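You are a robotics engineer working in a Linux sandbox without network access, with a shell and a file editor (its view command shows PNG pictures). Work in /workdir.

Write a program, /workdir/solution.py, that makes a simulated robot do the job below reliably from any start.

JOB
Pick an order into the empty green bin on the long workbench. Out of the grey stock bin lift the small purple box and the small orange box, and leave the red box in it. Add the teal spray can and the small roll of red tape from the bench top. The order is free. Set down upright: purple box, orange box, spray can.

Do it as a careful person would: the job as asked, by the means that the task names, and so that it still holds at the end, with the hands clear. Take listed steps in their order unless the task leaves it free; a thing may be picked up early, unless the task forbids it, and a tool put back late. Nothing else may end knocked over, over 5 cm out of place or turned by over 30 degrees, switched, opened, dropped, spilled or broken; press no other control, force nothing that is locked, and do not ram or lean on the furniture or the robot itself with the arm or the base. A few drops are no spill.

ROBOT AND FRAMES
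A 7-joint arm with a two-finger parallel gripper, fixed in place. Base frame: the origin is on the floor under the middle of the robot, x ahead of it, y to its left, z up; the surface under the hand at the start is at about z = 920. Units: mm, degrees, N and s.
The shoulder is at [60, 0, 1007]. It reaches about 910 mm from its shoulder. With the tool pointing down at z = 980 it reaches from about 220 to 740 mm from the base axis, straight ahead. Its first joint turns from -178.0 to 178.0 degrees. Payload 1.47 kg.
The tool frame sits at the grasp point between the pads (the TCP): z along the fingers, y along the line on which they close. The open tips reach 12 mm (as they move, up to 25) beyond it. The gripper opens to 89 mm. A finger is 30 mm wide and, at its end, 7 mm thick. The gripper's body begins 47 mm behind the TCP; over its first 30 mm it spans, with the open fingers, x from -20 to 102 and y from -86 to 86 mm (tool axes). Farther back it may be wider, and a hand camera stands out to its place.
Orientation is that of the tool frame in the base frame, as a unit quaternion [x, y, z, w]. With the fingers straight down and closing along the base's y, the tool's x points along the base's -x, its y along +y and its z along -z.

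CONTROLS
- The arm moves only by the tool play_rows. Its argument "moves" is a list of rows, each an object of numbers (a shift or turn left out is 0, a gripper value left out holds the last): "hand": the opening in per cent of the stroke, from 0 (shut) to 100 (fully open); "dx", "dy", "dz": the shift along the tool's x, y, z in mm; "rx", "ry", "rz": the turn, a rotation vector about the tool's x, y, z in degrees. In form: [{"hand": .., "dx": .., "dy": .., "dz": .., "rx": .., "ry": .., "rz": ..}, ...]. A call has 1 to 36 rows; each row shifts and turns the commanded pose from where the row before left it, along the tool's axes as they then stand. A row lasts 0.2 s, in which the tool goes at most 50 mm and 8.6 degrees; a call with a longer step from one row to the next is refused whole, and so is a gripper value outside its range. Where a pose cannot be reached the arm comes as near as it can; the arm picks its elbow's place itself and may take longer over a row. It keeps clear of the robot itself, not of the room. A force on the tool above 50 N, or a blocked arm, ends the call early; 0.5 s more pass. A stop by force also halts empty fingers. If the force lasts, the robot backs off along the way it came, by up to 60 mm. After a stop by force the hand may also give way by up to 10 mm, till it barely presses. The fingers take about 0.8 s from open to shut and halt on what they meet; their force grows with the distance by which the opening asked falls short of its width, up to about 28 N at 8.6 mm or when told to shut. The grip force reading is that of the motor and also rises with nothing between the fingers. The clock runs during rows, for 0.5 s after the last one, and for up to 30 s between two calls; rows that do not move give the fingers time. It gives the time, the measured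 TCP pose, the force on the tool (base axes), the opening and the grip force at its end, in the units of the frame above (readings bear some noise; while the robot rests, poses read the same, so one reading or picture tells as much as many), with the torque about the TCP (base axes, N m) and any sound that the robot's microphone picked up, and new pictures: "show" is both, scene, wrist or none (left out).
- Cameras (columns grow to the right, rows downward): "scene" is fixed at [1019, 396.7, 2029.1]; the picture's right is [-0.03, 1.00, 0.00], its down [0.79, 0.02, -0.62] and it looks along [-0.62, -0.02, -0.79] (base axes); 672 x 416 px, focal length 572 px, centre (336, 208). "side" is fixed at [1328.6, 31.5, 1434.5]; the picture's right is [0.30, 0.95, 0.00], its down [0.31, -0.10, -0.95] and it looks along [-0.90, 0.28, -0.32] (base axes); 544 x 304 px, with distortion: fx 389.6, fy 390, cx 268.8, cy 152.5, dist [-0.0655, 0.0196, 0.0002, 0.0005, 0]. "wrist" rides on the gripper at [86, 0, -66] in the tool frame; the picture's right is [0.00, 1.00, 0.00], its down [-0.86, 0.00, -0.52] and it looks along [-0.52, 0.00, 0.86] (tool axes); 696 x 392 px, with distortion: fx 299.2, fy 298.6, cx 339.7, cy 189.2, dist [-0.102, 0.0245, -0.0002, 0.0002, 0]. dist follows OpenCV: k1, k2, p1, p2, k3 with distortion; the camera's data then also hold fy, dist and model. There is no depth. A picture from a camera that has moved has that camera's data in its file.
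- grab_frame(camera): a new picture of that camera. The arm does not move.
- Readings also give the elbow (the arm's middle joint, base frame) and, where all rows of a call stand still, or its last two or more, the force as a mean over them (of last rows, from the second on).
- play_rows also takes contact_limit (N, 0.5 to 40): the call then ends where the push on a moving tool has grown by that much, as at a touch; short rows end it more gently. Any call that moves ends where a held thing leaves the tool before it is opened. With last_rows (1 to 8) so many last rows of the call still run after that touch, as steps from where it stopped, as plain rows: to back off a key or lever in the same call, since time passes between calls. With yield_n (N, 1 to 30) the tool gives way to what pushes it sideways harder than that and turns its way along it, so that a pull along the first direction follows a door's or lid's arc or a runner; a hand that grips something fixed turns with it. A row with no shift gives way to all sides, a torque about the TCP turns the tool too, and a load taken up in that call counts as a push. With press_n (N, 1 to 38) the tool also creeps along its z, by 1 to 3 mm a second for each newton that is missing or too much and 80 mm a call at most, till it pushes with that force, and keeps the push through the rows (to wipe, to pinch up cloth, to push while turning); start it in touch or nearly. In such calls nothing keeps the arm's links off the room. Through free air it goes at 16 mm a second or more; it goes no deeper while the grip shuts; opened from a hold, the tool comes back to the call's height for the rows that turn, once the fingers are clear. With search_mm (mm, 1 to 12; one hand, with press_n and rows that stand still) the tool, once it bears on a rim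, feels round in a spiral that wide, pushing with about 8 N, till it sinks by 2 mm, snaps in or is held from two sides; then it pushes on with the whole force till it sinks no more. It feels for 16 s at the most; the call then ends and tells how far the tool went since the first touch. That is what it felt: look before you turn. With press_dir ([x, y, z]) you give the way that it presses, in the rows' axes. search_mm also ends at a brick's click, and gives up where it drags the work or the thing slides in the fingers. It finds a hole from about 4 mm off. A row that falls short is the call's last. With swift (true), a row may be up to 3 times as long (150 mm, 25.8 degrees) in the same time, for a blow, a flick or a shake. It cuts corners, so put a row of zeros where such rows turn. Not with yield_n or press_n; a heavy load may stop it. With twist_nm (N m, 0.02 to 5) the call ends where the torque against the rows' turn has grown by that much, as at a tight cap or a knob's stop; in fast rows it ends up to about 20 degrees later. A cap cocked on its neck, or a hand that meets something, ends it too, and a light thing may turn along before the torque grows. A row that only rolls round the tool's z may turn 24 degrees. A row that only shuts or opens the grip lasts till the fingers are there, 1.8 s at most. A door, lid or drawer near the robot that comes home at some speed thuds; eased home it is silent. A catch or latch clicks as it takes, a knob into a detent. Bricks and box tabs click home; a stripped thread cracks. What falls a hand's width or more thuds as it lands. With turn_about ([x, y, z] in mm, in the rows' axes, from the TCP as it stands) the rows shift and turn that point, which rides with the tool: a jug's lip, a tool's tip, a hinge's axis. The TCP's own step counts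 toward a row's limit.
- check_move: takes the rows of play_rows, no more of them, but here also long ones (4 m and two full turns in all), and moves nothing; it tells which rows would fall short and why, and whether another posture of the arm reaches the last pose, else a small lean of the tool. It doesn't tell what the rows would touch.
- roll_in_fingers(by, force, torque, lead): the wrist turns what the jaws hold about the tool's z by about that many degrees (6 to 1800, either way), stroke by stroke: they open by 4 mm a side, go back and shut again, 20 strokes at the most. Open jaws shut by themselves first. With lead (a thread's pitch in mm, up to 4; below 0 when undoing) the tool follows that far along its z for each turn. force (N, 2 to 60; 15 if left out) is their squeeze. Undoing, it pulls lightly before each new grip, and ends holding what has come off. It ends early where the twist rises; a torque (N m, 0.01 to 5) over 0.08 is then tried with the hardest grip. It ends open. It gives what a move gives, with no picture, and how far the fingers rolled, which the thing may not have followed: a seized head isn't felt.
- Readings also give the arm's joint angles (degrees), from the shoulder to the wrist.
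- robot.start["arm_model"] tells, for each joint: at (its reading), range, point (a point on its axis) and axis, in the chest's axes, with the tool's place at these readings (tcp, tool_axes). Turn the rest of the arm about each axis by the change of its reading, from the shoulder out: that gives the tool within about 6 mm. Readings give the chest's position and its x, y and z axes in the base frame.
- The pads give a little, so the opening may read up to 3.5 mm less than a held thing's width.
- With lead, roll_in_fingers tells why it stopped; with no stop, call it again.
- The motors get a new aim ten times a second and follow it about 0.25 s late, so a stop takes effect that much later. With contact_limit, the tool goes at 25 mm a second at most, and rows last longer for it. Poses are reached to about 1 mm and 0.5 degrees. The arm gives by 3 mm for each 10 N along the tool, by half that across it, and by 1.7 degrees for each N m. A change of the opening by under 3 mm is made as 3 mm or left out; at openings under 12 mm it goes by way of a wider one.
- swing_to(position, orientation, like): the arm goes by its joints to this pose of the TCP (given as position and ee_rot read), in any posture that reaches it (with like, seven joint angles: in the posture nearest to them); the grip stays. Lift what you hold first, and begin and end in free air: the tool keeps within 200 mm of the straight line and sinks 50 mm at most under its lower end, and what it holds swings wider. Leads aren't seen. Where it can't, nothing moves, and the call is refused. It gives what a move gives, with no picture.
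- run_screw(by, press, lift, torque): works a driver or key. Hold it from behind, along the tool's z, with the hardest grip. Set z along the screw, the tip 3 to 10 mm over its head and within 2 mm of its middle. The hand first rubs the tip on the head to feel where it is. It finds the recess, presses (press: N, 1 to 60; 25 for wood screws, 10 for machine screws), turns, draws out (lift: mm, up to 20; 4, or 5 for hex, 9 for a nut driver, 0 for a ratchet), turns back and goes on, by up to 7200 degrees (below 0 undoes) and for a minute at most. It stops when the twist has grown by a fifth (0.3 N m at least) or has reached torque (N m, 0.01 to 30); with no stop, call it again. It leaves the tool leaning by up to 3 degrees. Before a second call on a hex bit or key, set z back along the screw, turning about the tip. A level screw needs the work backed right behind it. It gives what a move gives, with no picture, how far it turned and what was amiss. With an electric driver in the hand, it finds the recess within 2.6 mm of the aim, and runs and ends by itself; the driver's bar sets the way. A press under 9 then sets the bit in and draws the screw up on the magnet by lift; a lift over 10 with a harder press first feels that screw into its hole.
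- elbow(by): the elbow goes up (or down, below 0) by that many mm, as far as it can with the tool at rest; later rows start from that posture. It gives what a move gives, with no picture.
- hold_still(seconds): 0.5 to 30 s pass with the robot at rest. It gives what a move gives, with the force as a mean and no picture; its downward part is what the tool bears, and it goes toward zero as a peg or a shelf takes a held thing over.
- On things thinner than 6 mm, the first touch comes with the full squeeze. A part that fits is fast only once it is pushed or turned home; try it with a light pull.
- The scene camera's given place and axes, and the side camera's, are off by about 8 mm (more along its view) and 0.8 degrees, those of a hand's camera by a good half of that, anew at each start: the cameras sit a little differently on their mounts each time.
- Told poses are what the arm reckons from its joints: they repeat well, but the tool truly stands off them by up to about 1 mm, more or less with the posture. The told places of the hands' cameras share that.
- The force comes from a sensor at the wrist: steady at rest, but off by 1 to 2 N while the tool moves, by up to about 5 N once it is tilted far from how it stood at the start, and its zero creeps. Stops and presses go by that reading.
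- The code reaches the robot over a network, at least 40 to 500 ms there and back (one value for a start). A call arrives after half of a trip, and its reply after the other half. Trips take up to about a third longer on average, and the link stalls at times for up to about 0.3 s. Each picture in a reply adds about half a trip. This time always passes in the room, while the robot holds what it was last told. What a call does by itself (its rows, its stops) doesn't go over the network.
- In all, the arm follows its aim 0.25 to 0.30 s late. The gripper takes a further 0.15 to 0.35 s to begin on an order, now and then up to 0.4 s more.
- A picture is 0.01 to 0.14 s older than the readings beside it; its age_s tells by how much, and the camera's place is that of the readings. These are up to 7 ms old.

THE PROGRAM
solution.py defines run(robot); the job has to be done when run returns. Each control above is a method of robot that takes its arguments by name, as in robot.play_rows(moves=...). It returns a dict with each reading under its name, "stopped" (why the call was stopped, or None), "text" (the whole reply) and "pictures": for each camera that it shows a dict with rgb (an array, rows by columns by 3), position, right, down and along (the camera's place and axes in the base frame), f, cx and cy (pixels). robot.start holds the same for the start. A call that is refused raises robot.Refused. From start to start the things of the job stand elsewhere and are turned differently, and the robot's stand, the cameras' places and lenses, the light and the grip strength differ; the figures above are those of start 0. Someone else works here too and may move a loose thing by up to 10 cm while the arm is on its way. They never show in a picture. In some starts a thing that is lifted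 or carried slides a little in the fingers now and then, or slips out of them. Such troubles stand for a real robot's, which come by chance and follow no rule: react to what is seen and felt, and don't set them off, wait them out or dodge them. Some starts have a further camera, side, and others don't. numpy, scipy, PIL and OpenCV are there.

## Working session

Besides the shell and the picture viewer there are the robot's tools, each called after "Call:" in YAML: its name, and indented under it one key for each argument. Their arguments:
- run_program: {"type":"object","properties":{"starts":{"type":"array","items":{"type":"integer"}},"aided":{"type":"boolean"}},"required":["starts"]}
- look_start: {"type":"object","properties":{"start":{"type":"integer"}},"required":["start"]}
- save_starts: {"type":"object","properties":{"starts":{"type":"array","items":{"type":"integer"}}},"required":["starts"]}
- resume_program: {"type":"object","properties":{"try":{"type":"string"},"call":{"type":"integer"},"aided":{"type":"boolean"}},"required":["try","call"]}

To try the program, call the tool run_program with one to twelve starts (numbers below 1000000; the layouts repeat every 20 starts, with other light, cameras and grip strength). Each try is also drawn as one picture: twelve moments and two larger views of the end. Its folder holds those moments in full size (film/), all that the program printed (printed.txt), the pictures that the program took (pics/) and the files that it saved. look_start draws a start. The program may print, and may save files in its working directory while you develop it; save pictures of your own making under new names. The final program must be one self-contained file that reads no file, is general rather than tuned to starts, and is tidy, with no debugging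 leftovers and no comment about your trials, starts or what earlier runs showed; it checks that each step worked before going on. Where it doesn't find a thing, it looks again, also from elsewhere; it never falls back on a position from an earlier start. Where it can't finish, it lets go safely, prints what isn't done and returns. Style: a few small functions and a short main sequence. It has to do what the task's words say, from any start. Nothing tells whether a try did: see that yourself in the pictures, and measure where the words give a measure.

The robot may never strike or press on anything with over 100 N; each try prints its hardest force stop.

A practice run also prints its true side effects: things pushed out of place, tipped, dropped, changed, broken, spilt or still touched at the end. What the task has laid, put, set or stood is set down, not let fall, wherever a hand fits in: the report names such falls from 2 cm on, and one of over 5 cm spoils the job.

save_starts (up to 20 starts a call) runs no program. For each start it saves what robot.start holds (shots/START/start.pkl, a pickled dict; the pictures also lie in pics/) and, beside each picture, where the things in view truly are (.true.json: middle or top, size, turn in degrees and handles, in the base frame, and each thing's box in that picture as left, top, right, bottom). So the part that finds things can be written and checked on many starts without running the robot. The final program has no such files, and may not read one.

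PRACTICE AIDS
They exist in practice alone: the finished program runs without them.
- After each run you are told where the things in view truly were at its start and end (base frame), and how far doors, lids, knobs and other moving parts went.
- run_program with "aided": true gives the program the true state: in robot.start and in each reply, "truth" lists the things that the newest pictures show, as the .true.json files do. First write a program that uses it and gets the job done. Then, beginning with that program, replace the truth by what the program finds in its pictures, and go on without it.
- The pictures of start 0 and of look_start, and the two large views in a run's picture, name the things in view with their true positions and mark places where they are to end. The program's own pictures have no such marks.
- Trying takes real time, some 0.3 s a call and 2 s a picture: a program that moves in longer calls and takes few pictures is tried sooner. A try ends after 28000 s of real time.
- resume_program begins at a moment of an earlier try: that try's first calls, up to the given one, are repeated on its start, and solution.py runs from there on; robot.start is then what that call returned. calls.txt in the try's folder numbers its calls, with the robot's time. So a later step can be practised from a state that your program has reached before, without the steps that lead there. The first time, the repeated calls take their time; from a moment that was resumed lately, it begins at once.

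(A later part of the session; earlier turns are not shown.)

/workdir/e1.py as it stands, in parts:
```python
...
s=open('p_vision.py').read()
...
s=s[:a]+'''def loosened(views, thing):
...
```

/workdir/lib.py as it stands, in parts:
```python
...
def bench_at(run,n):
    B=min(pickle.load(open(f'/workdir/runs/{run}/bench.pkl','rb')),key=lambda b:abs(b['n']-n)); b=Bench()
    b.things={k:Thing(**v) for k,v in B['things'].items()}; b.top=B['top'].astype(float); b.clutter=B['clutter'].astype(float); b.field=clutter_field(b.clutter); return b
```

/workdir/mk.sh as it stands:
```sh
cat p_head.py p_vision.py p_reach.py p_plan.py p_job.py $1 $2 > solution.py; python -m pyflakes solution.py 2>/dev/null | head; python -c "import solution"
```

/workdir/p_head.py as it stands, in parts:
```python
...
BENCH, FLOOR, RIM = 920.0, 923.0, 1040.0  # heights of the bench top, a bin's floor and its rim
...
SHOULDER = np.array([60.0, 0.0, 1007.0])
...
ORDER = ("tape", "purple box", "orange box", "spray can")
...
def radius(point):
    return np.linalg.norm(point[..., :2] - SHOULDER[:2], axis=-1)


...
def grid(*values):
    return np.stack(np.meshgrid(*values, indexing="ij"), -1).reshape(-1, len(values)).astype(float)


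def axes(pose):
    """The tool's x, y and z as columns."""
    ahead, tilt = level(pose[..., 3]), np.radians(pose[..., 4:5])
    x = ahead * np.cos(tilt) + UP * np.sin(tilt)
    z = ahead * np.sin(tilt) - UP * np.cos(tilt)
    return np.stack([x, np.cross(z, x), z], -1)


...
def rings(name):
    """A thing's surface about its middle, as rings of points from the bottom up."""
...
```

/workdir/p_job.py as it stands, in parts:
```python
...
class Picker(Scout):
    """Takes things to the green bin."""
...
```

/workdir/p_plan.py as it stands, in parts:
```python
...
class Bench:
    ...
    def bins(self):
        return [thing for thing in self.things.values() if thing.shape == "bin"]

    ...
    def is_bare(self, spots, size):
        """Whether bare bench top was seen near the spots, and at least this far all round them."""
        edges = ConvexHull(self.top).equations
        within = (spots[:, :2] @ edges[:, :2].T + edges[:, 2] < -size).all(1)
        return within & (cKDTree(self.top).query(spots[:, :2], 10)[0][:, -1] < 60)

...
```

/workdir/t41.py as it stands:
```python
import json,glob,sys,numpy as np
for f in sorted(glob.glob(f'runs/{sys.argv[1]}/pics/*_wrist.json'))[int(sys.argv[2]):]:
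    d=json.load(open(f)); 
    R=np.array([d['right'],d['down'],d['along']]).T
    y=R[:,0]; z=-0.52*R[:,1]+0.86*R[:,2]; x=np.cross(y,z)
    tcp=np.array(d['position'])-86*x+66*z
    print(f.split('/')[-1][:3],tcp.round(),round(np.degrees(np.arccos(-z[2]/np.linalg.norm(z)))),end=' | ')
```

```bash
cd /workdir; cp sol_029.py solution.py; for d in runs/031*; do echo == $d; grep -v "track\|recognise" $d/out.txt | sed -n '/choose_grasp.*orange/,$p' | cut -c1-200; done
```

```text
== runs/031_start201
   choose_grasp #123 t199 cpu1 orange box [  70.7  594.3 1000.    44.7   -5. ] r594 roll-44 cost 17.4 depth 8
   check_load #135 t220 cpu0 drop 2.0 [ 3.4  0.  36. ] orange s0.73 up[0.0, -0.0, 1.0] err [-0.1  0.   1.6] dyaw -0.3
   pick #135 t220 cpu0 w 60.0 F [0.5, 0.0, -3.9] joints [65.7, 31.3, 33.3, 68.9, -12.9, 87.5, 51.6]
   carry from z1025 at z1175 to z1162 rows [8, 17, 1]
   check_load #140 t228 cpu0 drop 2.0 [ 3.4  0.  36. ] orange s0.73 up[-0.01, 0.0, 1.0] err [0.7 0.5 1.8] dyaw 0.3
   set_down #142 t231 cpu0 False [ 452.1  279.6 1001.7   43.9   -4.7] r482 roll8 dz 160.5 uv [-36.5 -70. ]
   check_load #143 t231 cpu0 drop 2.0 [ 3.5  0.  36. ] orange s0.73 up[0.0, -0.0, 1.0] err [0.4 0.5 1. ] dyaw -0.2
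   set_down #145 t233 cpu0 False [ 452.   279.5 1001.7   43.9   -4.7] r482 roll8 dz 159.9 uv [-36.5 -70. ]
   check_load #146 t233 cpu0 drop 2.0 [ 3.5  0.  36. ] orange s0.73 up[0.0, -0.0, 1.0] err [ 0.1 -0.2  1.6] dyaw -0.2
   carry from z1162 at z1184 to z1159 rows [2, 10, 2]
   check_load #151 t239 cpu0 drop 2.0 [ 3.4  0.  36. ] orange s0.73 up[0.0, 0.0, 1.0] err [ 0.2 -0.1  1.9] dyaw -0.3
   set_down #156 t253 cpu0 True [499.5 -10.  998.7   0.   -4.7] r440 roll1 dz -1.7 uv [-203.1 -311.4]
   choose_grasp #165 t265 cpu2 orange box [502.8  -9.9 970.   -0.    0. ] r443 roll1 cost 2.4 depth 35
   check_load #176 t286 cpu0 drop 2.0 [ 0.4 -0.9 10.2] orange s0.77 up[-0.0, -0.0, 1.0] err [ 2.1 -0.9  2. ] dyaw 0.2
   pick #176 t286 cpu0 w 60.0 F [0.4, -0.3, -3.8] joints [1.3, -6.2, -2.5, 119.1, -0.3, 67.2, -1.3]
   carry from z995 at z1145 to z1136 rows [8, 18, 1]
   check_load #181 t295 cpu0 drop 2.0 [ 0.4 -0.9 10.2] orange s0.77 up[0.0, 0.0, 1.0] err [ 1.6 -0.6  1.6] dyaw -0.1
   set_down #186 t310 cpu0 True [492.5 289.  975.7 313.9  -0.2] r520 roll-80 dz -1.8 uv [ -0.9 -90.6]
   scan #206 t332 cpu6 spray can [ 590.6  420.7 1020. ] True
   choose_grasp #207 t332 cpu1 spray can [ 589.6  423.  1091.    38.6   25. ] r678 roll0 cost 9.0 depth 29
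   check_load #219 t359 cpu0 drop 0.0 [-29.   -0.   64.3] can s0.62 up[-0.0, 0.0, 1.0] err [1.4 0.2 1.1]
   pick #219 t359 cpu0 w 64.0 F [0.8, -0.2, -3.2] joints [28.2, 22.7, 14.1, 72.4, -6.6, 60.7, 3.4]
   carry from z1115 at z1265 to z1254 rows [8, 4, 1]
   check_load #224 t365 cpu0 drop 0.0 [-29.   -0.   64.3] can s0.62 up[0.0, 0.0, 1.0] err [1.5 0.9 0.8]
   set_down #226 t368 cpu0 False [ 463.9  386.8 1093.5   43.9   24.6] r559 roll0 dz 160.8 uv [47.5 -0. ]
   check_load #227 t368 cpu0 drop 2.0 [-29.8  -0.   66.1] can s0.62 up[0.0, 0.0, 1.0] err [1.2 0.2 1.9]
   set_down #229 t371 cpu0 False [ 464.1  386.9 1095.5   44.1   24.6] r559 roll0 dz 159.6 uv [47.5 -0. ]
   check_load #230 t371 cpu0 drop 0.0 [-29.   -0.   64.3] can s0.62 up[0.0, 0.0, 1.0] err [1.9 0.  0.2]
   carry from z1255 at z1276 to z1250 rows [2, 15, 2]
   check_load #235 t379 cpu0 drop 2.0 [-29.8  -0.   66.1] can s0.62 up[0.01, 0.0, 1.0] err [0.4 0.4 2.2]
   set_down #240 t392 cpu0 True [ 499.5  -10.  1092.5    0.    24.6] r440 roll1 dz -1.6 uv [-201.3 -310.7]
   choose_grasp #249 t404 cpu1 spray can [ 498.3   -9.8 1085.    -1.3    0. ] r438 roll0 cost 2.4 depth 35
   check_load #261 t424 cpu0 drop 0.0 [ 0.3 -0.2 65.4] can s0.55 up[-0.0, 0.0, 1.0] err [ 3.   0.9 -0. ] tilt 1
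   pick #261 t424 cpu0 w 64.4 F [0.8, -0.3, -3.3] joints [3.6, -6.7, -4.7, 100.7, -0.4, 86.0, 0.5]
   carry from z1110 at z1260 to z1248 rows [8, 12, 1]
   check_load #266 t432 cpu0 drop 0.0 [ 0.3 -0.2 65.4] can s0.55 up[-0.0, 0.0, 1.0] err [ 2.9 -0.3 -0.2]
   set_down #271 t446 cpu0 True [ 465.5  388.1 1088.4   43.3    0. ] r561 roll-0 dz 0.3 uv [47.7 -0.2]
cpu 58
== runs/031_start210
   choose_grasp #140 t248 cpu2 orange box [ -0.1 593.1 997.   46.    0. ] r596 roll-50 cost 15.8 depth 11
   check_load #152 t272 cpu0 drop 0.0 [-0.5 -0.1 31.7] orange s0.72 up[-0.0, -0.0, 1.0] err [-1.3 -0.2  0.1] dyaw 1.0
   pick #152 t272 cpu0 w 60.4 F [-0.4, 0.2, -4.5] joints [57.8, 35.9, 58.0, 74.2, -30.2, 85.3, 66.7]
   carry from z1022 at z1172 to z1157 rows [8, 20, 1]
   check_load #157 t281 cpu0 drop 2.0 [-0.5 -0.1 33.7] orange s0.72 up[0.0, 0.0, 1.0] err [0.2 0.1 1.1] dyaw 0.6
   set_down #159 t284 cpu0 False [312.9 193.6 999.2 -31.8   0.4] r319 roll-69 dz 159.9 uv [-35.8 -70.1]
   check_load #160 t284 cpu0 drop 2.0 [-0.5 -0.1 33.7] orange s0.72 up[-0.0, 0.0, 1.0] err [-0.6 -0.5  1.6] dyaw 1.1
   set_down #162 t286 cpu0 False [312.9 193.6 999.2 -31.8   0.4] r319 roll-69 dz 160.5 uv [-35.8 -70.1]
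   check_load #163 t286 cpu0 drop 2.0 [-0.5 -0.1 33.7] orange s0.72 up[-0.0, 0.0, 1.0] err [-0.6  0.1  1. ] dyaw 1.1
   carry from z1160 at z1181 to z1156 rows [2, 17, 2]
   check_load #168 t294 cpu0 drop 2.0 [-0.5 -0.1 33.7] orange s0.72 up[-0.0, -0.0, 1.0] err [0.4 0.1 1.4] dyaw 1.1
   set_down #173 t308 cpu0 True [500.2 -70.1 996.2 345.    0.4] r446 roll-6 dz -1.2 uv [ 262.4 -195.5]
   choose_grasp #182 t321 cpu1 orange box [499.9 -71.5 970.  -14.9   0. ] r446 roll-6 cost 2.5 depth 35
   check_load #194 t344 cpu0 drop 2.0 [ 0.  -0.4  9. ] orange s0.78 up[-0.0, 0.0, 1.0] err [ 0.1 -0.4  1.7] dyaw 0.4
   pick #194 t344 cpu0 w 60.4 F [-0.5, 0.2, -4.2] joints [-9.9, -5.7, 0.9, 118.8, -0.2, 66.6, 5.7]
   carry from z994 at z1144 to z1134 rows [8, 12, 1]
   check_load #199 t352 cpu0 drop 0.0 [ 0.  -0.4  7. ] orange s0.78 up[-0.0, -0.0, 1.0] err [ 0.9 -0.7 -0.8] dyaw 0.1
   set_down #204 t366 cpu0 True [330.9 157.3 972.5  58.9   0.4] r313 roll29 dz 0.8 uv [ -3.6 -91.1]
   choose_grasp #214 t379 cpu0 spray can [ 463.1  485.9 1085.    50.3    5. ] r631 roll0 cost 3.3 depth 35
   check_load #226 t400 cpu0 drop 4.0 [-6.  -0.4 68.2] can s0.62 up[0.0, -0.0, 1.0] err [-0.9 -0.4  4.5]
   pick #226 t400 cpu0 w 64.0 F [-0.1, 0.5, -3.4] joints [32.7, 41.5, 43.0, 41.7, -28.7, 99.2, 9.9]
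   carry from z1109 at z1259 to z1252 rows [8, 7, 1]
   check_load #231 t407 cpu0 drop 2.0 [-5.8 -0.4 66.2] can s0.62 up[0.0, 0.0, 1.0] err [0.1 0.6 1.8]
   set_down #233 t409 cpu0 False [ 421.7  207.9 1089.5   43.7    4.7] r417 roll14 dz 160.2 uv [48.5  0.3]
   check_load #234 t409 cpu0 drop 2.0 [-5.8 -0.4 66.2] can s0.62 up[0.0, 0.0, 1.0] err [-0.   0.2  1.8]
   set_down #236 t412 cpu0 False [ 421.7  207.9 1089.5   43.7    4.7] r417 roll14 dz 160.3 uv [48.5  0.3]
   check_load #237 t412 cpu0 drop 2.0 [-5.8 -0.4 66.2] can s0.62 up[0.0, 0.0, 1.0] err [0.3 0.2 1.7]
   carry from z1250 at z1271 to z1246 rows [2, 10, 2]
   check_load #242 t419 cpu0 drop 0.0 [-5.6 -0.4 64.3] can s0.62 up[0.0, -0.0, 1.0] err [ 0.8  0.  -0.3]
   set_down #247 t433 cpu0 True [ 500.4  -70.4 1084.5    0.     4.7] r446 roll9 dz 0.6 uv [ 260.2 -196.7]
   choose_grasp #256 t445 cpu1 spray can [ 497.2  -70.4 1085.    -9.1    0. ] r443 roll0 cost 2.4 depth 35
   check_load #268 t466 cpu0 drop 2.0 [-0.1  0.2 67.9] can s0.47 up[0.0, 0.0, 1.0] err [1.9 0.7 2.2] tilt 1
   pick #268 t466 cpu0 w 65.5 F [-0.7, 0.2, -3.5] joints [-29.9, -6.3, 19.2, 100.0, 2.4, 85.8, -1.7]
   carry from z1111 at z1261 to z1251 rows [8, 10, 1]
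   check_load #273 t473 cpu0 drop 0.0 [-0.1  0.2 65.9] can s0.47 up[0.0, 0.0, 1.0] err [0.7 1.1 0.5]
   set_down #278 t488 cpu0 True [ 421.2  209.1 1088.9   43.8    0.1] r417 roll14 dz 0.3 uv [47.7 -0. ]
cpu 61
```

```bash
cd /workdir; cat > d_exp4.py <<'E'


# dev only: as if the things had been known before
_rec=recognise
def recognise(views,name,may_lean): return _rec(views,name,name in ORDER)
_isdone=Picker.is_done
def _is_done(s,name):
    if name!='spray can': s.placed.add(name)
    return _isdone(s,name)
Picker.is_done=_is_done
E
sh mk.sh d_exp4.py d_spy.py; sed -n '432,445p' runs/019_start22/calls.txt
```

```text
432 670.3 s play_rows
433 672.6 s play_rows
434 672.6 s grab_frame
435 674.1 s play_rows
436 674.2 s check_move
437 677.2 s play_rows
438 679.8 s play_rows
439 680.9 s play_rows
440 680.9 s grab_frame
441 681.2 s check_move
442 682.9 s play_rows
443 682.9 s grab_frame
444 683.2 s check_move
445 684.8 s play_rows
```

Call:
resume_program:
  try: "019_start22"
  call: 439
  aided: true

```text
start 22: the program ran to its end; ended at 818 s after 93 calls; force stops 0; side effects: none; picture: runs/032_start22/film.png
truly, at the start (base frame, mm): rivets box middle [99.0, 495.0, 965.0], turned -135.0 degrees; green parts bin top [435.0, 94.0, 923.0], turned 40.0 degrees; wall anchors box middle [0.0, 594.0, 965.0], turned -135.0 degrees; starting fluid spray can middle [660.0, 561.0, 953.0], turned 148.0 degrees; electrical tape roll middle [163.0, 349.0, 929.0], turned -123.0 degrees; parts bin middle [78.0, 573.0, 980.0], turned -135.0 degrees; roofing nails box middle [113.0, 608.0, 965.0], turned -135.0 degrees
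truly, at the end (base frame, mm): rivets box middle [380.0, 157.0, 965.0], turned 130.0 degrees; green parts bin top [436.0, 95.0, 923.0], turned 40.0 degrees; wall anchors box middle [492.0, 25.0, 965.0], turned 130.0 degrees; starting fluid spray can middle [478.0, 131.0, 1023.0], turned 144.0 degrees; electrical tape roll middle [406.0, 71.0, 932.0], turned 180.0 degrees; parts bin middle [436.0, 95.0, 980.0], turned 40.0 degrees
truly, parts that move: first caster wheel turns from 0 (shut) to 360 (open) degrees: -0 at the start, -0 to -0 on the way, -0 at the end
```

```bash
cd /workdir; cp sol_029.py solution.py; for d in runs/032*; do echo == $d; grep -v "track [gpot]" $d/out.txt | cut -c1-200; done
```

```text
== runs/032_start22
   survey #14 t698 cpu1 [-0.1 -2.3  5.1  0.1  0.4  0.4]
      recognise green s0.79 up[0.0, 0.0, 1.0] err [1.5 1.4 0. ] dyaw -0.3
      recognise grey bin None
      recognise red box None
      recognise purple s0.83 up[0.0, 0.0, 1.0] err [ 0.8  1.  -2.5] dyaw 0.2
      recognise orange s0.80 up[0.0, 0.0, 1.0] err [ 1.   0.8 -2.5] dyaw -0.5
      recognise can s0.69 up[-0.1, 0.53, 0.84] err [ 0.1  0.  -1.6] tilt 33
      recognise tape s0.55 up[0.0, 0.0, 1.0] err [ 0.1  0.8 -2.5]
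   scan #25 t710 cpu18 green bin [436.9  97.5 980. ] True
      recognise grey s0.91 up[0.0, 0.0, 1.0] err [0.3 1.8 0. ] dyaw -0.1
      recognise red s0.78 up[0.0, 0.0, 1.0] err [ 0.8  0.9 -2.5] dyaw -0.3
   scan #38 t744 cpu6 red box [113.3 609.8 962.5] True
      track can s0.68 up[0.54, 0.0, 0.84] err [ 0.1  0.5 -1.6] tilt 33
      track can s0.72 up[0.54, 0.0, 0.84] err [ 0.4 -0.1 -1.6] tilt 33
      track can s0.72 up[0.54, 0.0, 0.84] err [-0.1  0.1 -1.6] tilt 33
      track can s0.71 up[0.54, -0.0, 0.84] err [ 0.3 -1.3 -1.6] tilt 33
   choose_grasp #51 t761 cpu0 spray can [ 497.1  152.5 1078.1   45.   -20. ] r463 roll26 cost 5.8 depth 47
      track can s0.61 up[0.54, -0.0, 0.84] err [-0.8 -2.1 -1.6] tilt 33
      track can s0.86 up[0.54, -0.0, 0.84] err [ 0.8 -0.2 -1.6] tilt 33
   check_load #63 t781 cpu0 drop 0.0 [-14.2   0.2  63.9] can s0.86 up[0.54, 0.0, 0.84] err [-1.7  0.6  0.4] tilt 29
   pick #63 t781 cpu0 w 64.8 F [0.1, -0.4, -3.9] joints [3.6, 16.3, 25.2, 73.7, -12.8, 110.2, -18.2]
   carry from z1104 at z1254 to z1248 rows [8, 6, 1]
   check_load #68 t788 cpu0 drop 0.0 [-14.2   0.2  63.9] can s0.86 up[-0.0, 0.0, 1.0] err [-0.4  0.  -2.6] tilt 3
   !! moved can (array([ 475.,  128., 1024.]), 144.0, 3) -> [ 478.  131. 1023.] 144.0 0 t 801.2 tcp [473.5, 126.7, 1092.0]
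   set_down #73 t801 cpu0 True [ 473.2  126.6 1088.5   39.7   12.8] r432 roll23 dz 3.5 uv [-47.6  -0.2]
      track can s0.73 up[0.0, 0.0, 1.0] err [-0.   0.1  0. ]
      track can s0.58 up[0.0, -0.0, 1.0] err [-1.  -0.7  0. ]
      track can s0.59 up[-0.0, -0.0, 1.0] err [-0.7  0.3  0. ]
      track can s0.63 up[0.0, 0.0, 1.0] err [-0.1 -0.3  0. ]
      track can s0.71 up[-0.0, 0.0, 1.0] err [0.3 0.3 0. ]
cpu 32
```

```bash
cd /workdir; sh mk.sh; cp solution.py sol_033.py; awk 'length>120' solution.py
```

```text
(no output)
```

Call:
run_program:
  starts: [211,212,213,214,219,221,222,223,226,227,230,235]

```text
start 211: the program ran to its end; ended at 360 s after 211 calls; force stops 0; side effects: none; picture: runs/033_start211/film.png
truly, at the start (base frame, mm): rivets box middle [99.0, 566.0, 965.0], turned -135.0 degrees; green parts bin top [406.0, 158.0, 923.0], turned -137.0 degrees; wall anchors box middle [0.0, 665.0, 965.0], turned -135.0 degrees; starting fluid spray can middle [462.0, 491.0, 1020.0], turned -5.0 degrees; electrical tape roll middle [105.0, 397.0, 929.0], turned 173.0 degrees; parts bin middle [78.0, 643.0, 980.0], turned -135.0 degrees
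truly, at the end (base frame, mm): rivets box middle [334.0, 187.0, 965.0], turned -137.0 degrees; green parts bin top [406.0, 158.0, 923.0], turned -137.0 degrees; wall anchors box middle [459.0, 87.0, 965.0], turned 133.0 degrees; starting fluid spray can middle [439.0, 192.0, 1023.0], turned -28.0 degrees; electrical tape roll middle [387.0, 140.0, 932.0], turned 132.0 degrees; parts bin middle [406.0, 158.0, 980.0], turned -137.0 degrees
truly, parts that move: first caster wheel turns from 0 (shut) to 360 (open) degrees: -0 at the start, -0 to -0 on the way, -0 at the end

start 212: the program ran to its end; ended at 358 s after 227 calls; force stops 0; side effects: none; picture: runs/033_start212/film.png
truly, at the start (base frame, mm): rivets box middle [134.0, 530.0, 965.0], turned -135.0 degrees; green parts bin top [389.0, 290.0, 923.0], turned -135.0 degrees; wall anchors box middle [35.0, 629.0, 965.0], turned -135.0 degrees; starting fluid spray can middle [461.0, 516.0, 1020.0], turned 8.0 degrees; electrical tape roll middle [140.0, 363.0, 929.0], turned 60.0 degrees; parts bin middle [113.0, 608.0, 980.0], turned -135.0 degrees; roofing nails box middle [148.0, 643.0, 965.0], turned -135.0 degrees
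truly, at the end (base frame, mm): rivets box middle [313.0, 313.0, 965.0], turned -135.0 degrees; green parts bin top [389.0, 290.0, 923.0], turned -135.0 degrees; wall anchors box middle [413.0, 214.0, 965.0], turned -135.0 degrees; starting fluid spray can middle [426.0, 322.0, 1023.0], turned 2.0 degrees; electrical tape roll middle [368.0, 269.0, 932.0], turned 150.0 degrees; parts bin middle [389.0, 290.0, 980.0], turned -135.0 degrees
tape: it has moved

start 213: the program ran to its end; ended at 361 s after 196 calls; force stops 0; side effects: none; picture: runs/033_start213/film.png
truly, at the start (base frame, mm): rivets box middle [170.0, 495.0, 965.0], turned -135.0 degrees; green parts bin top [483.0, 96.0, 923.0], turned 53.0 degrees; wall anchors box middle [71.0, 594.0, 965.0], turned -135.0 degrees; starting fluid spray can middle [452.0, 487.0, 1020.0], turned 157.0 degrees; electrical tape roll middle [303.0, 402.0, 929.0], turned 51.0 degrees; parts bin middle [148.0, 573.0, 980.0], turned -135.0 degrees; roofing nails box middle [184.0, 608.0, 965.0], turned -135.0 degrees; duct tape roll middle [423.0, 706.0, 1211.0], turned -45.0 degrees
truly, at the end (base frame, mm): rivets box middle [406.0, 109.0, 965.0], turned -127.0 degrees; green parts bin top [483.0, 96.0, 923.0], turned 53.0 degrees; wall anchors box middle [518.0, 25.0, 965.0], turned -128.0 degrees; starting fluid spray can middle [513.0, 133.0, 1023.0], turned 129.0 degrees; electrical tape roll middle [471.0, 76.0, 932.0], turned 48.0 degrees; parts bin middle [483.0, 96.0, 980.0], turned 53.0 degrees

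start 214: the program ran to its end; ended at 404 s after 222 calls; force stops 0; side effects: none; picture: runs/033_start214/film.png
truly, at the start (base frame, mm): rivets box middle [99.0, 495.0, 965.0], turned -135.0 degrees; green parts bin top [334.0, 275.0, 923.0], turned -61.0 degrees; wall anchors box middle [0.0, 594.0, 965.0], turned -135.0 degrees; starting fluid spray can middle [663.0, 301.0, 1020.0], turned -119.0 degrees; electrical tape roll middle [84.0, 316.0, 929.0], turned -35.0 degrees; parts bin middle [78.0, 573.0, 980.0], turned -135.0 degrees; roofing nails box middle [113.0, 608.0, 965.0], turned -135.0 degrees
truly, at the end (base frame, mm): rivets box middle [291.0, 210.0, 965.0], turned -62.0 degrees; green parts bin top [335.0, 275.0, 923.0], turned -61.0 degrees; wall anchors box middle [413.0, 277.0, 965.0], turned -61.0 degrees; starting fluid spray can middle [311.0, 317.0, 1023.0], turned -103.0 degrees; electrical tape roll middle [349.0, 251.0, 932.0], turned -50.0 degrees; parts bin middle [335.0, 275.0, 980.0], turned -61.0 degrees

start 219: the program ran to its end; ended at 357 s after 200 calls; force stops 0; side effects: none; picture: runs/033_start219/film.png
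truly, at the start (base frame, mm): rivets box middle [134.0, 601.0, 965.0], turned -135.0 degrees; green parts bin top [349.0, 377.0, 923.0], turned -40.0 degrees; wall anchors box middle [35.0, 700.0, 965.0], turned -135.0 degrees; starting fluid spray can middle [633.0, 472.0, 1020.0], turned 50.0 degrees; electrical tape roll middle [244.0, 494.0, 929.0], turned 136.0 degrees; parts bin middle [113.0, 679.0, 980.0], turned -135.0 degrees
truly, at the end (base frame, mm): rivets box middle [394.0, 450.0, 965.0], turned -130.0 degrees; green parts bin top [349.0, 377.0, 923.0], turned -40.0 degrees; wall anchors box middle [280.0, 325.0, 965.0], turned -130.0 degrees; starting fluid spray can middle [385.0, 345.0, 1023.0], turned 60.0 degrees; electrical tape roll middle [328.0, 395.0, 932.0], turned 152.0 degrees; parts bin middle [349.0, 377.0, 980.0], turned -40.0 degrees

start 221: the program ran to its end; ended at 359 s after 221 calls; force stops 0; side effects: none; picture: runs/033_start221/film.png
truly, at the start (base frame, mm): rivets box middle [170.0, 495.0, 965.0], turned -135.0 degrees; green parts bin top [428.0, 355.0, 923.0], turned -136.0 degrees; wall anchors box middle [71.0, 594.0, 965.0], turned -135.0 degrees; starting fluid spray can middle [590.0, 424.0, 1020.0], turned 26.0 degrees; electrical tape roll middle [49.0, 431.0, 929.0], turned -32.0 degrees; parts bin middle [428.0, 355.0, 980.0], turned -136.0 degrees; spirit level middle [762.0, 54.0, 946.0], turned -41.0 degrees; flat file middle [774.0, 158.0, 930.0], turned -45.0 degrees
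truly, at the end (base frame, mm): rivets box middle [354.0, 383.0, 965.0], turned -137.0 degrees; green parts bin top [428.0, 355.0, 923.0], turned -136.0 degrees; wall anchors box middle [451.0, 280.0, 965.0], turned -136.0 degrees; starting fluid spray can middle [463.0, 386.0, 1023.0], turned 31.0 degrees; electrical tape roll middle [412.0, 340.0, 932.0], turned -32.0 degrees; parts bin middle [428.0, 355.0, 980.0], turned -136.0 degrees; duct tape roll middle [423.0, 706.0, 1211.0], turned -45.0 degrees; friction tape roll middle [455.0, 738.0, 1211.0], turned -45.0 degrees; marking spray can middle [746.0, 434.0, 1020.0], turned 39.0 degrees
tape: it is no longer there

start 222: the program ran to its end; ended at 595 s after 278 calls; force stops 0; side effects: none; picture: runs/033_start222/film.png
truly, at the start (base frame, mm): rivets box middle [99.0, 495.0, 965.0], turned -135.0 degrees; green parts bin top [435.0, 94.0, 923.0], turned 40.0 degrees; wall anchors box middle [0.0, 594.0, 965.0], turned -135.0 degrees; starting fluid spray can middle [660.0, 561.0, 953.0], turned 148.0 degrees; electrical tape roll middle [163.0, 349.0, 929.0], turned -123.0 degrees; parts bin middle [435.0, 94.0, 980.0], turned 40.0 degrees; spirit level middle [692.0, 54.0, 946.0], turned -41.0 degrees; flat file middle [703.0, 158.0, 930.0], turned -45.0 degrees
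truly, at the end (base frame, mm): rivets box middle [362.0, 123.0, 965.0], turned -140.0 degrees; green parts bin top [435.0, 94.0, 923.0], turned 40.0 degrees; wall anchors box middle [452.0, 16.0, 965.0], turned -141.0 degrees; starting fluid spray can middle [516.0, 61.0, 1023.0], turned 145.0 degrees; electrical tape roll middle [413.0, 76.0, 932.0], turned 164.0 degrees; parts bin middle [435.0, 94.0, 980.0], turned 40.0 degrees
truly, parts that move: first caster wheel turns from 0 (shut) to 360 (open) degrees: -0 at the start, -0 to -0 on the way, -0 at the end
tape: it is no longer there
spray can: it has moved

start 223: the program ran to its end; ended at 317 s after 215 calls; force stops 0; side effects: none; picture: runs/033_start223/film.png
truly, at the start (base frame, mm): rivets box middle [134.0, 601.0, 965.0], turned -135.0 degrees; green parts bin top [389.0, 361.0, 923.0], turned -135.0 degrees; wall anchors box middle [35.0, 700.0, 965.0], turned -135.0 degrees; starting fluid spray can middle [431.0, 533.0, 1020.0], turned -129.0 degrees; electrical tape roll middle [150.0, 424.0, 929.0], turned 56.0 degrees; parts bin middle [113.0, 679.0, 980.0], turned -135.0 degrees; roofing nails box middle [148.0, 714.0, 965.0], turned -135.0 degrees; parts bin middle [389.0, 361.0, 980.0], turned -135.0 degrees
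truly, at the end (base frame, mm): rivets box middle [412.0, 287.0, 965.0], turned -135.0 degrees; green parts bin top [389.0, 361.0, 923.0], turned -135.0 degrees; wall anchors box middle [313.0, 387.0, 965.0], turned -135.0 degrees; starting fluid spray can middle [422.0, 394.0, 1023.0], turned -139.0 degrees; electrical tape roll middle [368.0, 344.0, 932.0], turned 53.0 degrees; parts bin middle [389.0, 361.0, 980.0], turned -135.0 degrees

start 226: the program ran to its end; ended at 437 s after 217 calls; force stops 0; side effects: none; picture: runs/033_start226/film.png
truly, at the start (base frame, mm): rivets box middle [170.0, 495.0, 965.0], turned -135.0 degrees; green parts bin top [378.0, 169.0, 923.0], turned -133.0 degrees; wall anchors box middle [71.0, 594.0, 965.0], turned -135.0 degrees; starting fluid spray can middle [778.0, 549.0, 1020.0], turned -85.0 degrees; electrical tape roll middle [296.0, 419.0, 929.0], turned 173.0 degrees; parts bin middle [378.0, 169.0, 980.0], turned -133.0 degrees; parts bin middle [148.0, 573.0, 980.0], turned -135.0 degrees; roofing nails box middle [184.0, 608.0, 965.0], turned -135.0 degrees; duct tape roll middle [423.0, 706.0, 1211.0], turned -45.0 degrees
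truly, at the end (base frame, mm): rivets box middle [302.0, 193.0, 965.0], turned -133.0 degrees; green parts bin top [378.0, 169.0, 923.0], turned -133.0 degrees; wall anchors box middle [406.0, 97.0, 965.0], turned -134.0 degrees; starting fluid spray can middle [413.0, 208.0, 1023.0], turned -61.0 degrees; electrical tape roll middle [362.0, 150.0, 932.0], turned -158.0 degrees; parts bin middle [378.0, 169.0, 980.0], turned -133.0 degrees

start 227: the program ran to its end; ended at 459 s after 269 calls; force stops 0; side effects: none; picture: runs/033_start227/film.png
truly, at the start (base frame, mm): rivets box middle [134.0, 601.0, 965.0], turned -135.0 degrees; green parts bin top [406.0, 262.0, 923.0], turned 44.0 degrees; wall anchors box middle [35.0, 700.0, 965.0], turned -135.0 degrees; starting fluid spray can middle [574.0, 472.0, 1020.0], turned 54.0 degrees; electrical tape roll middle [312.0, 530.0, 929.0], turned 36.0 degrees; parts bin middle [113.0, 679.0, 980.0], turned -135.0 degrees; roofing nails box middle [148.0, 714.0, 965.0], turned -135.0 degrees
truly, at the end (base frame, mm): rivets box middle [331.0, 287.0, 965.0], turned -135.0 degrees; green parts bin top [406.0, 262.0, 923.0], turned 44.0 degrees; wall anchors box middle [466.0, 191.0, 965.0], turned 134.0 degrees; starting fluid spray can middle [441.0, 294.0, 1023.0], turned 55.0 degrees; electrical tape roll middle [387.0, 242.0, 932.0], turned 20.0 degrees; parts bin middle [406.0, 262.0, 980.0], turned 44.0 degrees
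orange box: it slid in the fingers
orange box: it slipped out of the hand

start 230: the program ran to its end; ended at 602 s after 472 calls; force stops 0; side effects: wall anchors box tipped; wall anchors box on the floor; picture: runs/033_start230/film.png
truly, at the start (base frame, mm): rivets box middle [99.0, 495.0, 965.0], turned -135.0 degrees; green parts bin top [381.0, 234.0, 923.0], turned 149.0 degrees; wall anchors box middle [0.0, 594.0, 965.0], turned -135.0 degrees; starting fluid spray can middle [466.0, 489.0, 1020.0], turned -24.0 degrees; electrical tape roll middle [-4.0, 420.0, 929.0], turned 139.0 degrees; parts bin middle [381.0, 234.0, 980.0], turned 149.0 degrees; parts bin middle [78.0, 573.0, 980.0], turned -135.0 degrees; roofing nails box middle [113.0, 608.0, 965.0], turned -135.0 degrees; duct tape roll middle [352.0, 706.0, 1211.0], turned -45.0 degrees
truly, at the end (base frame, mm): rivets box middle [384.0, 315.0, 965.0], turned 149.0 degrees; green parts bin top [381.0, 234.0, 923.0], turned 149.0 degrees; starting fluid spray can middle [422.0, 211.0, 1023.0], turned -46.0 degrees; electrical tape roll middle [358.0, 248.0, 932.0], turned -35.0 degrees; parts bin middle [381.0, 234.0, 980.0], turned 149.0 degrees
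orange box: it slipped out of the hand
orange box: there is no way to a viewpoint
orange box: there is no way to a viewpoint
orange box: there is no way to a viewpoint
orange box: there is no way to a viewpoint
orange box: there is no way to a viewpoint
Not done: the orange box has not been set down in the green bin.

start 235: the program ran to its end; ended at 646 s after 332 calls; force stops 0; side effects: none; picture: runs/033_start235/film.png
truly, at the start (base frame, mm): rivets box middle [205.0, 460.0, 965.0], turned -135.0 degrees; green parts bin top [489.0, 266.0, 923.0], turned 120.0 degrees; wall anchors box middle [106.0, 559.0, 965.0], turned -135.0 degrees; starting fluid spray can middle [720.0, 461.0, 1020.0], turned 68.0 degrees; electrical tape roll middle [206.0, 275.0, 929.0], turned 162.0 degrees; parts bin middle [489.0, 266.0, 980.0], turned 120.0 degrees
truly, at the end (base frame, mm): rivets box middle [412.0, 264.0, 965.0], turned -61.0 degrees; green parts bin top [489.0, 266.0, 923.0], turned 120.0 degrees; wall anchors box middle [532.0, 335.0, 965.0], turned 119.0 degrees; starting fluid spray can middle [512.0, 226.0, 1023.0], turned 67.0 degrees; electrical tape roll middle [478.0, 289.0, 932.0], turned 94.0 degrees; parts bin middle [489.0, 266.0, 980.0], turned 120.0 degrees; duct tape roll middle [458.0, 670.0, 1211.0], turned -45.0 degrees; marking spray can middle [782.0, 399.0, 1020.0], turned 39.0 degrees
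tape: it slipped out of the hand
tape: it slipped out of the hand
tape: it slipped out of the hand
tape: it slipped out of the hand
```

View /workdir/runs/033_start230/film.png

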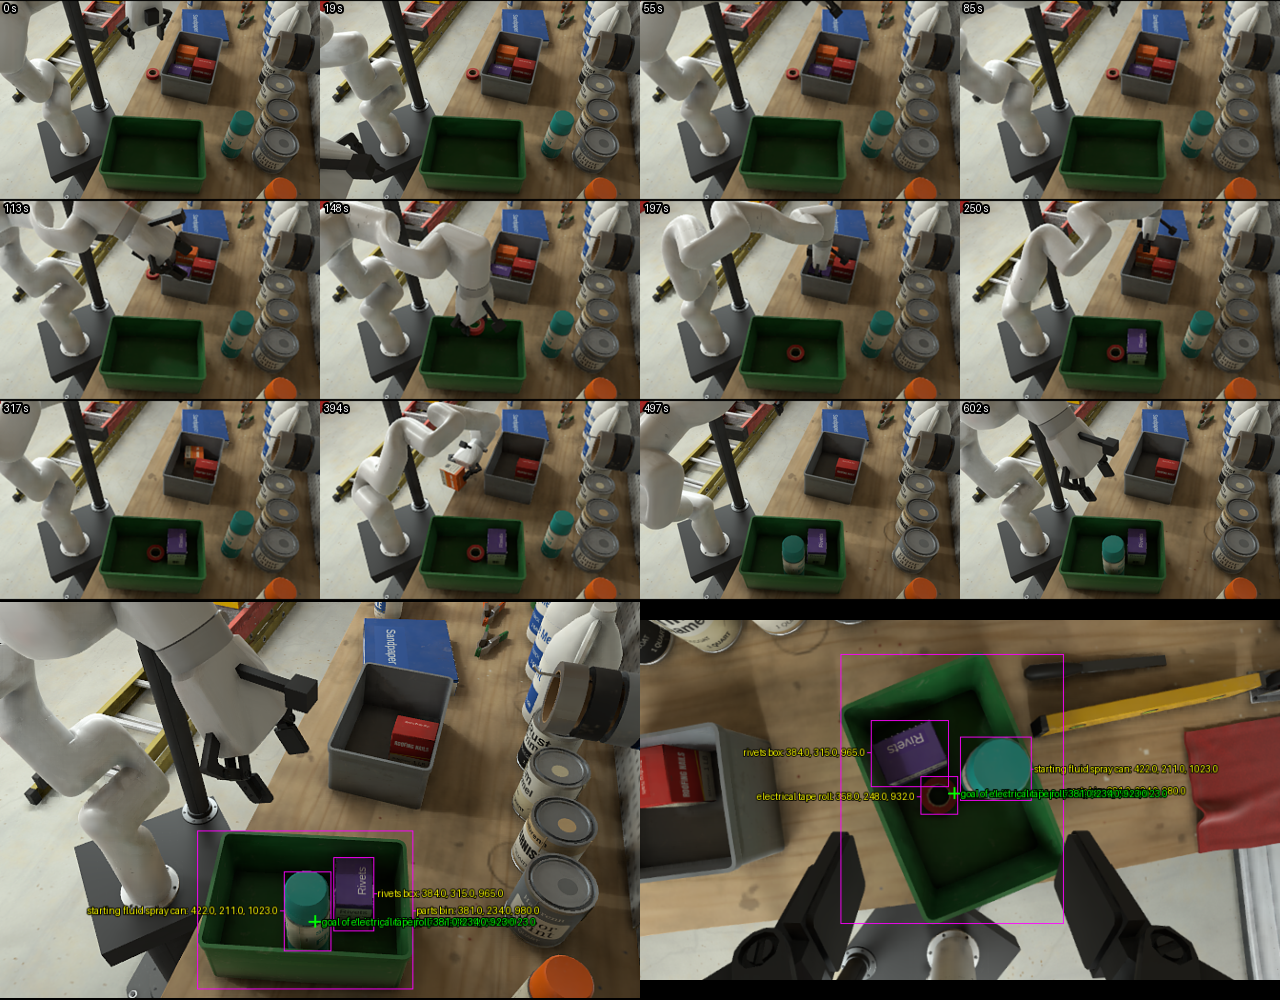

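```bash
cd /workdir; python t41.py 033_start230 30 | cut -c1-1500; echo; sed -n '128,160p' runs/033_start230/calls.txt | tr '\n' ';'; echo; python t41.py 033_start235 22 | cut -c1-1700
```

```text
119 [ 329.  223. 1290.] 31 | 125 [  94.  454. 1289.] 31 | 133 [  96.  494. 1094.] 0 | 135 [  99.  495. 1037.] 0 | 140 [  98.  496. 1022.] 0 | 145 [ 383.  313. 1159.] 0 | 157 [ 356.  286. 1289.] 31 | 163 [   8.  510. 1286.] 38 | 170 [  -2.  591. 1093.] 0 | 173 [  -0.  596. 1039.] 0 | 177 [-1.000e+00  5.940e+02  1.022e+03] 0 | 186 [  38.  516. 1287.] 35 | 188 [  67.  537. 1287.] 35 | 190 [  10.  496. 1287.] 34 | 192 [  58.  487. 1285.] 35 | 194 [  18.  545. 1290.] 35 | 205 [   2.  620. 1077.] 10 | 207 [-1.000e+00  6.200e+02  1.021e+03] 10 | 217 [  14.  518. 1284.] 42 | 226 [1.000e+00 6.360e+02 1.076e+03] 10 | 228 [   2.  637. 1020.] 10 | 237 [  22.  521. 1283.] 44 | 246 [   9.  640. 1068.] 10 | 248 [  12.  641. 1013.] 10 | 253 [ 11. 642. 994.] 10 | 258 [  10.  335. 1124.] 80 | 390 [ 389.  402. 1284.] 42 | 398 [ 423.  439. 1205.] 5 | 400 [ 451.  474. 1151.] 5 | 404 [ 466.  491. 1110.] 5 | 409 [ 421.  210. 1253.] 6 | 420 [ 389.  190. 1290.] 31 | 423 [ 325.  223. 1289.] 31 | 426 [ 354.  287. 1290.] 31 | 430 [  35.  299. 1292.] 29 | 432 [  35.  299. 1291.] 29 | 434 [  63.  320. 1290.] 29 | 437 [   7.  278. 1291.] 29 | 439 [  57.  271. 1293.] 29 | 441 [  14.  327. 1289.] 29 | 448 [   7.  509. 1286.] 38 | 450 [  41.  514. 1286.] 38 | 452 [ -28.  506. 1285.] 38 | 454 [  11.  475. 1282.] 38 | 456 [   3.  545. 1290.] 38 | 461 [ 487.  342. 1282.] 58 | 463 [ 510.  317. 1283.] 57 | 465 [ 466.  371. 1282.] 58 | 467 [ 463.  324. 1267.] 57 | 469 [ 513.  365. 1298.] 57 | 474 [ 343. -337. 1290.

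128 220.3 s play_rows;129 220.5 s check_move;130 224.2 s play_rows;131 227.6 s play_rows;132 228.7 s play_rows;133 228.8 s grab_frame;134 229.2 s check_move;135 230.7 s play_rows;136 234.6 s play_rows;137 236.1 s play_rows;138 236.2 s grab_frame;139 237.1 s check_move;140 239.6 s play_rows;141 239.8 s check_move;142 242.2 s play_rows;143 245.1 s play_rows;144 246.6 s play_rows;145 246.7 s grab_frame;146 250.5 s play_rows;147 250.6 s grab_frame;148 253.8 s play_rows;149 255.8 s play_rows;150 257.5 s play_rows;151 257.6 s grab_frame;152 258.0 s check_move;153 261.4 s play_rows;154 263.3 s play_rows;155 263.5 s check_move;156 264.7 s play_rows;157 268.6 s play_rows;158 270.5 s play_rows;159 270.6 s grab_frame;160 272.1 s play_rows;
079 [ 395.  281. 1288.] 72 | 081 [ 393.  237. 1265.] 72 | 084 [ 437.  268. 1311.] 72 | 089 [ 196.  261. 1292.] 27 | 097 [ 204.  277. 1025.] 0 | 099 [205. 277. 969.] 0 | 104 [205. 278. 969.] 0 | 114 [ 273.  273. 1289.] 31 | 117 [ 301.  251. 1290.] 31 | 119 [ 246.  295. 1290.] 31 | 121 [ 252.  246. 1290.] 31 | 123 [ 296.  301. 1290.] 31 | 132 [ 274.  305. 1024.] 5 | 134 [274. 305. 969.] 5 | 139 [273. 305. 968.] 5 | 144 [ 478.  290. 1106.] 5 | 154 [ 445.  266. 1289.] 31 | 157 [ 465.  239. 1290.] 31 | 159 [ 426.  296. 1290.] 31 | 161 [ 416.  247. 1290.] 31 | 163 [ 475.  288. 1290.] 31 | 171 [ 478.  291. 1027.] 0 | 174 [479. 291. 973.] 0 | 184 [ 448.  268. 1289.] 31 | 186 [ 466.  239. 1289.] 31 | 188 [ 427.  298. 1289.] 31 | 190 [ 418.  248. 1290.] 31 | 192 [ 477.  288. 1290.] 31 | 200 [ 475.  285. 1028.] 0 | 202 [477. 285. 973.] 0 | 212 [ 445.  262. 1289.] 31 | 215 [ 464.  234. 1290.] 31 | 217 [ 424.  291. 1290.] 31 | 219 [ 416.  243. 1290.] 31 | 221 [ 474.  282. 1290.] 31 | 229 [ 474.  286. 1028.] 0 | 231 [477. 286. 972.] 0 | 235 [476. 286. 972.] 0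 | 241 [ 478.  289. 1106.] 0 | 252 [ 446.  267. 1290.] 31 | 255 [ 192.  425. 1290.] 31 | 262 [ 204.  463. 1093.] 0 | 265 [ 205.  464. 1039.] 0 | 269 [ 205.  463. 1022.] 0 | 274 [ 411.  266. 1160.] 0 | 285 [ 379.  241. 1289.] 31 | 288 [ 100.  504. 1289.] 34 | 296 [ 106.  562. 1093.] 0 | 298 [ 107.  563. 1039.] 0 | 302 [ 106.  562. 1021.] 0 | 308 [ 533.  334. 1161.] 0 | 313 [ 532.  334. 1011.] 0 | 319 [ 475.  294. 1286.] 36 | 324 [ 514.  320. 1283.] 61 | 332 [ 704.  453. 1206.] 45 | 334 [ 719.  463. 1151.] 45 | 338 [ 720.  464. 1118.] 45 | 344 [ 513.  227. 1258.] 45 | 354 [ 478.  209. 1290.] 31 | 358 [ 445.  268. 1290.] 31 | 361 [ 38
```

```bash
cd /workdir; export OMP_NUM_THREADS=1; cat > t48.py <<'E'
from lib import *
runs=sys.argv[1:]; ims=[]
for run in runs:
    b=bench_at(run,10000); im=np.full((480,480,3),255,'u1'); P=lambda p:(int((p[0]+500)/3.2),int(480-(p[1]+500)/3.2))
    spots=grid(np.arange(-520,641,30),np.arange(-580,581,30),[BENCH]); ok=b.is_bare(spots,70)
    for p in b.clutter[::3]: cv2.circle(im,P(p),0,(200,200,255),-1)
    for p in b.top: cv2.circle(im,P(p),0,(0,0,0),-1)
    for p in spots[ok&(abs(radius(spots)-460)<160)]: cv2.circle(im,P(p),2,(0,200,0),-1)
    cv2.polylines(im,[np.array([P(p) for p in b.top[ConvexHull(b.top).vertices]])],True,(255,0,0))
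    for t in b.bins(): cv2.polylines(im,[np.array([P(p) for p in rings(t.name)[2]@t.axes.T+t.centre])],True,(0,0,255))
    cv2.circle(im,P(SHOULDER),5,(255,0,255),-1); cv2.putText(im,run,(5,470),0,.6,(0,0,0)); ims.append(im)
while len(ims)%3: ims.append(ims[0]*0)
cv2.imwrite('v/s.png',np.vstack([np.hstack(ims[i:i+3]) for i in range(0,len(ims),3)]))
E
python t48.py 031_start210 022_start30 022_start25 027_start34 022_start24 021_start39
```

```text
(no output)
```

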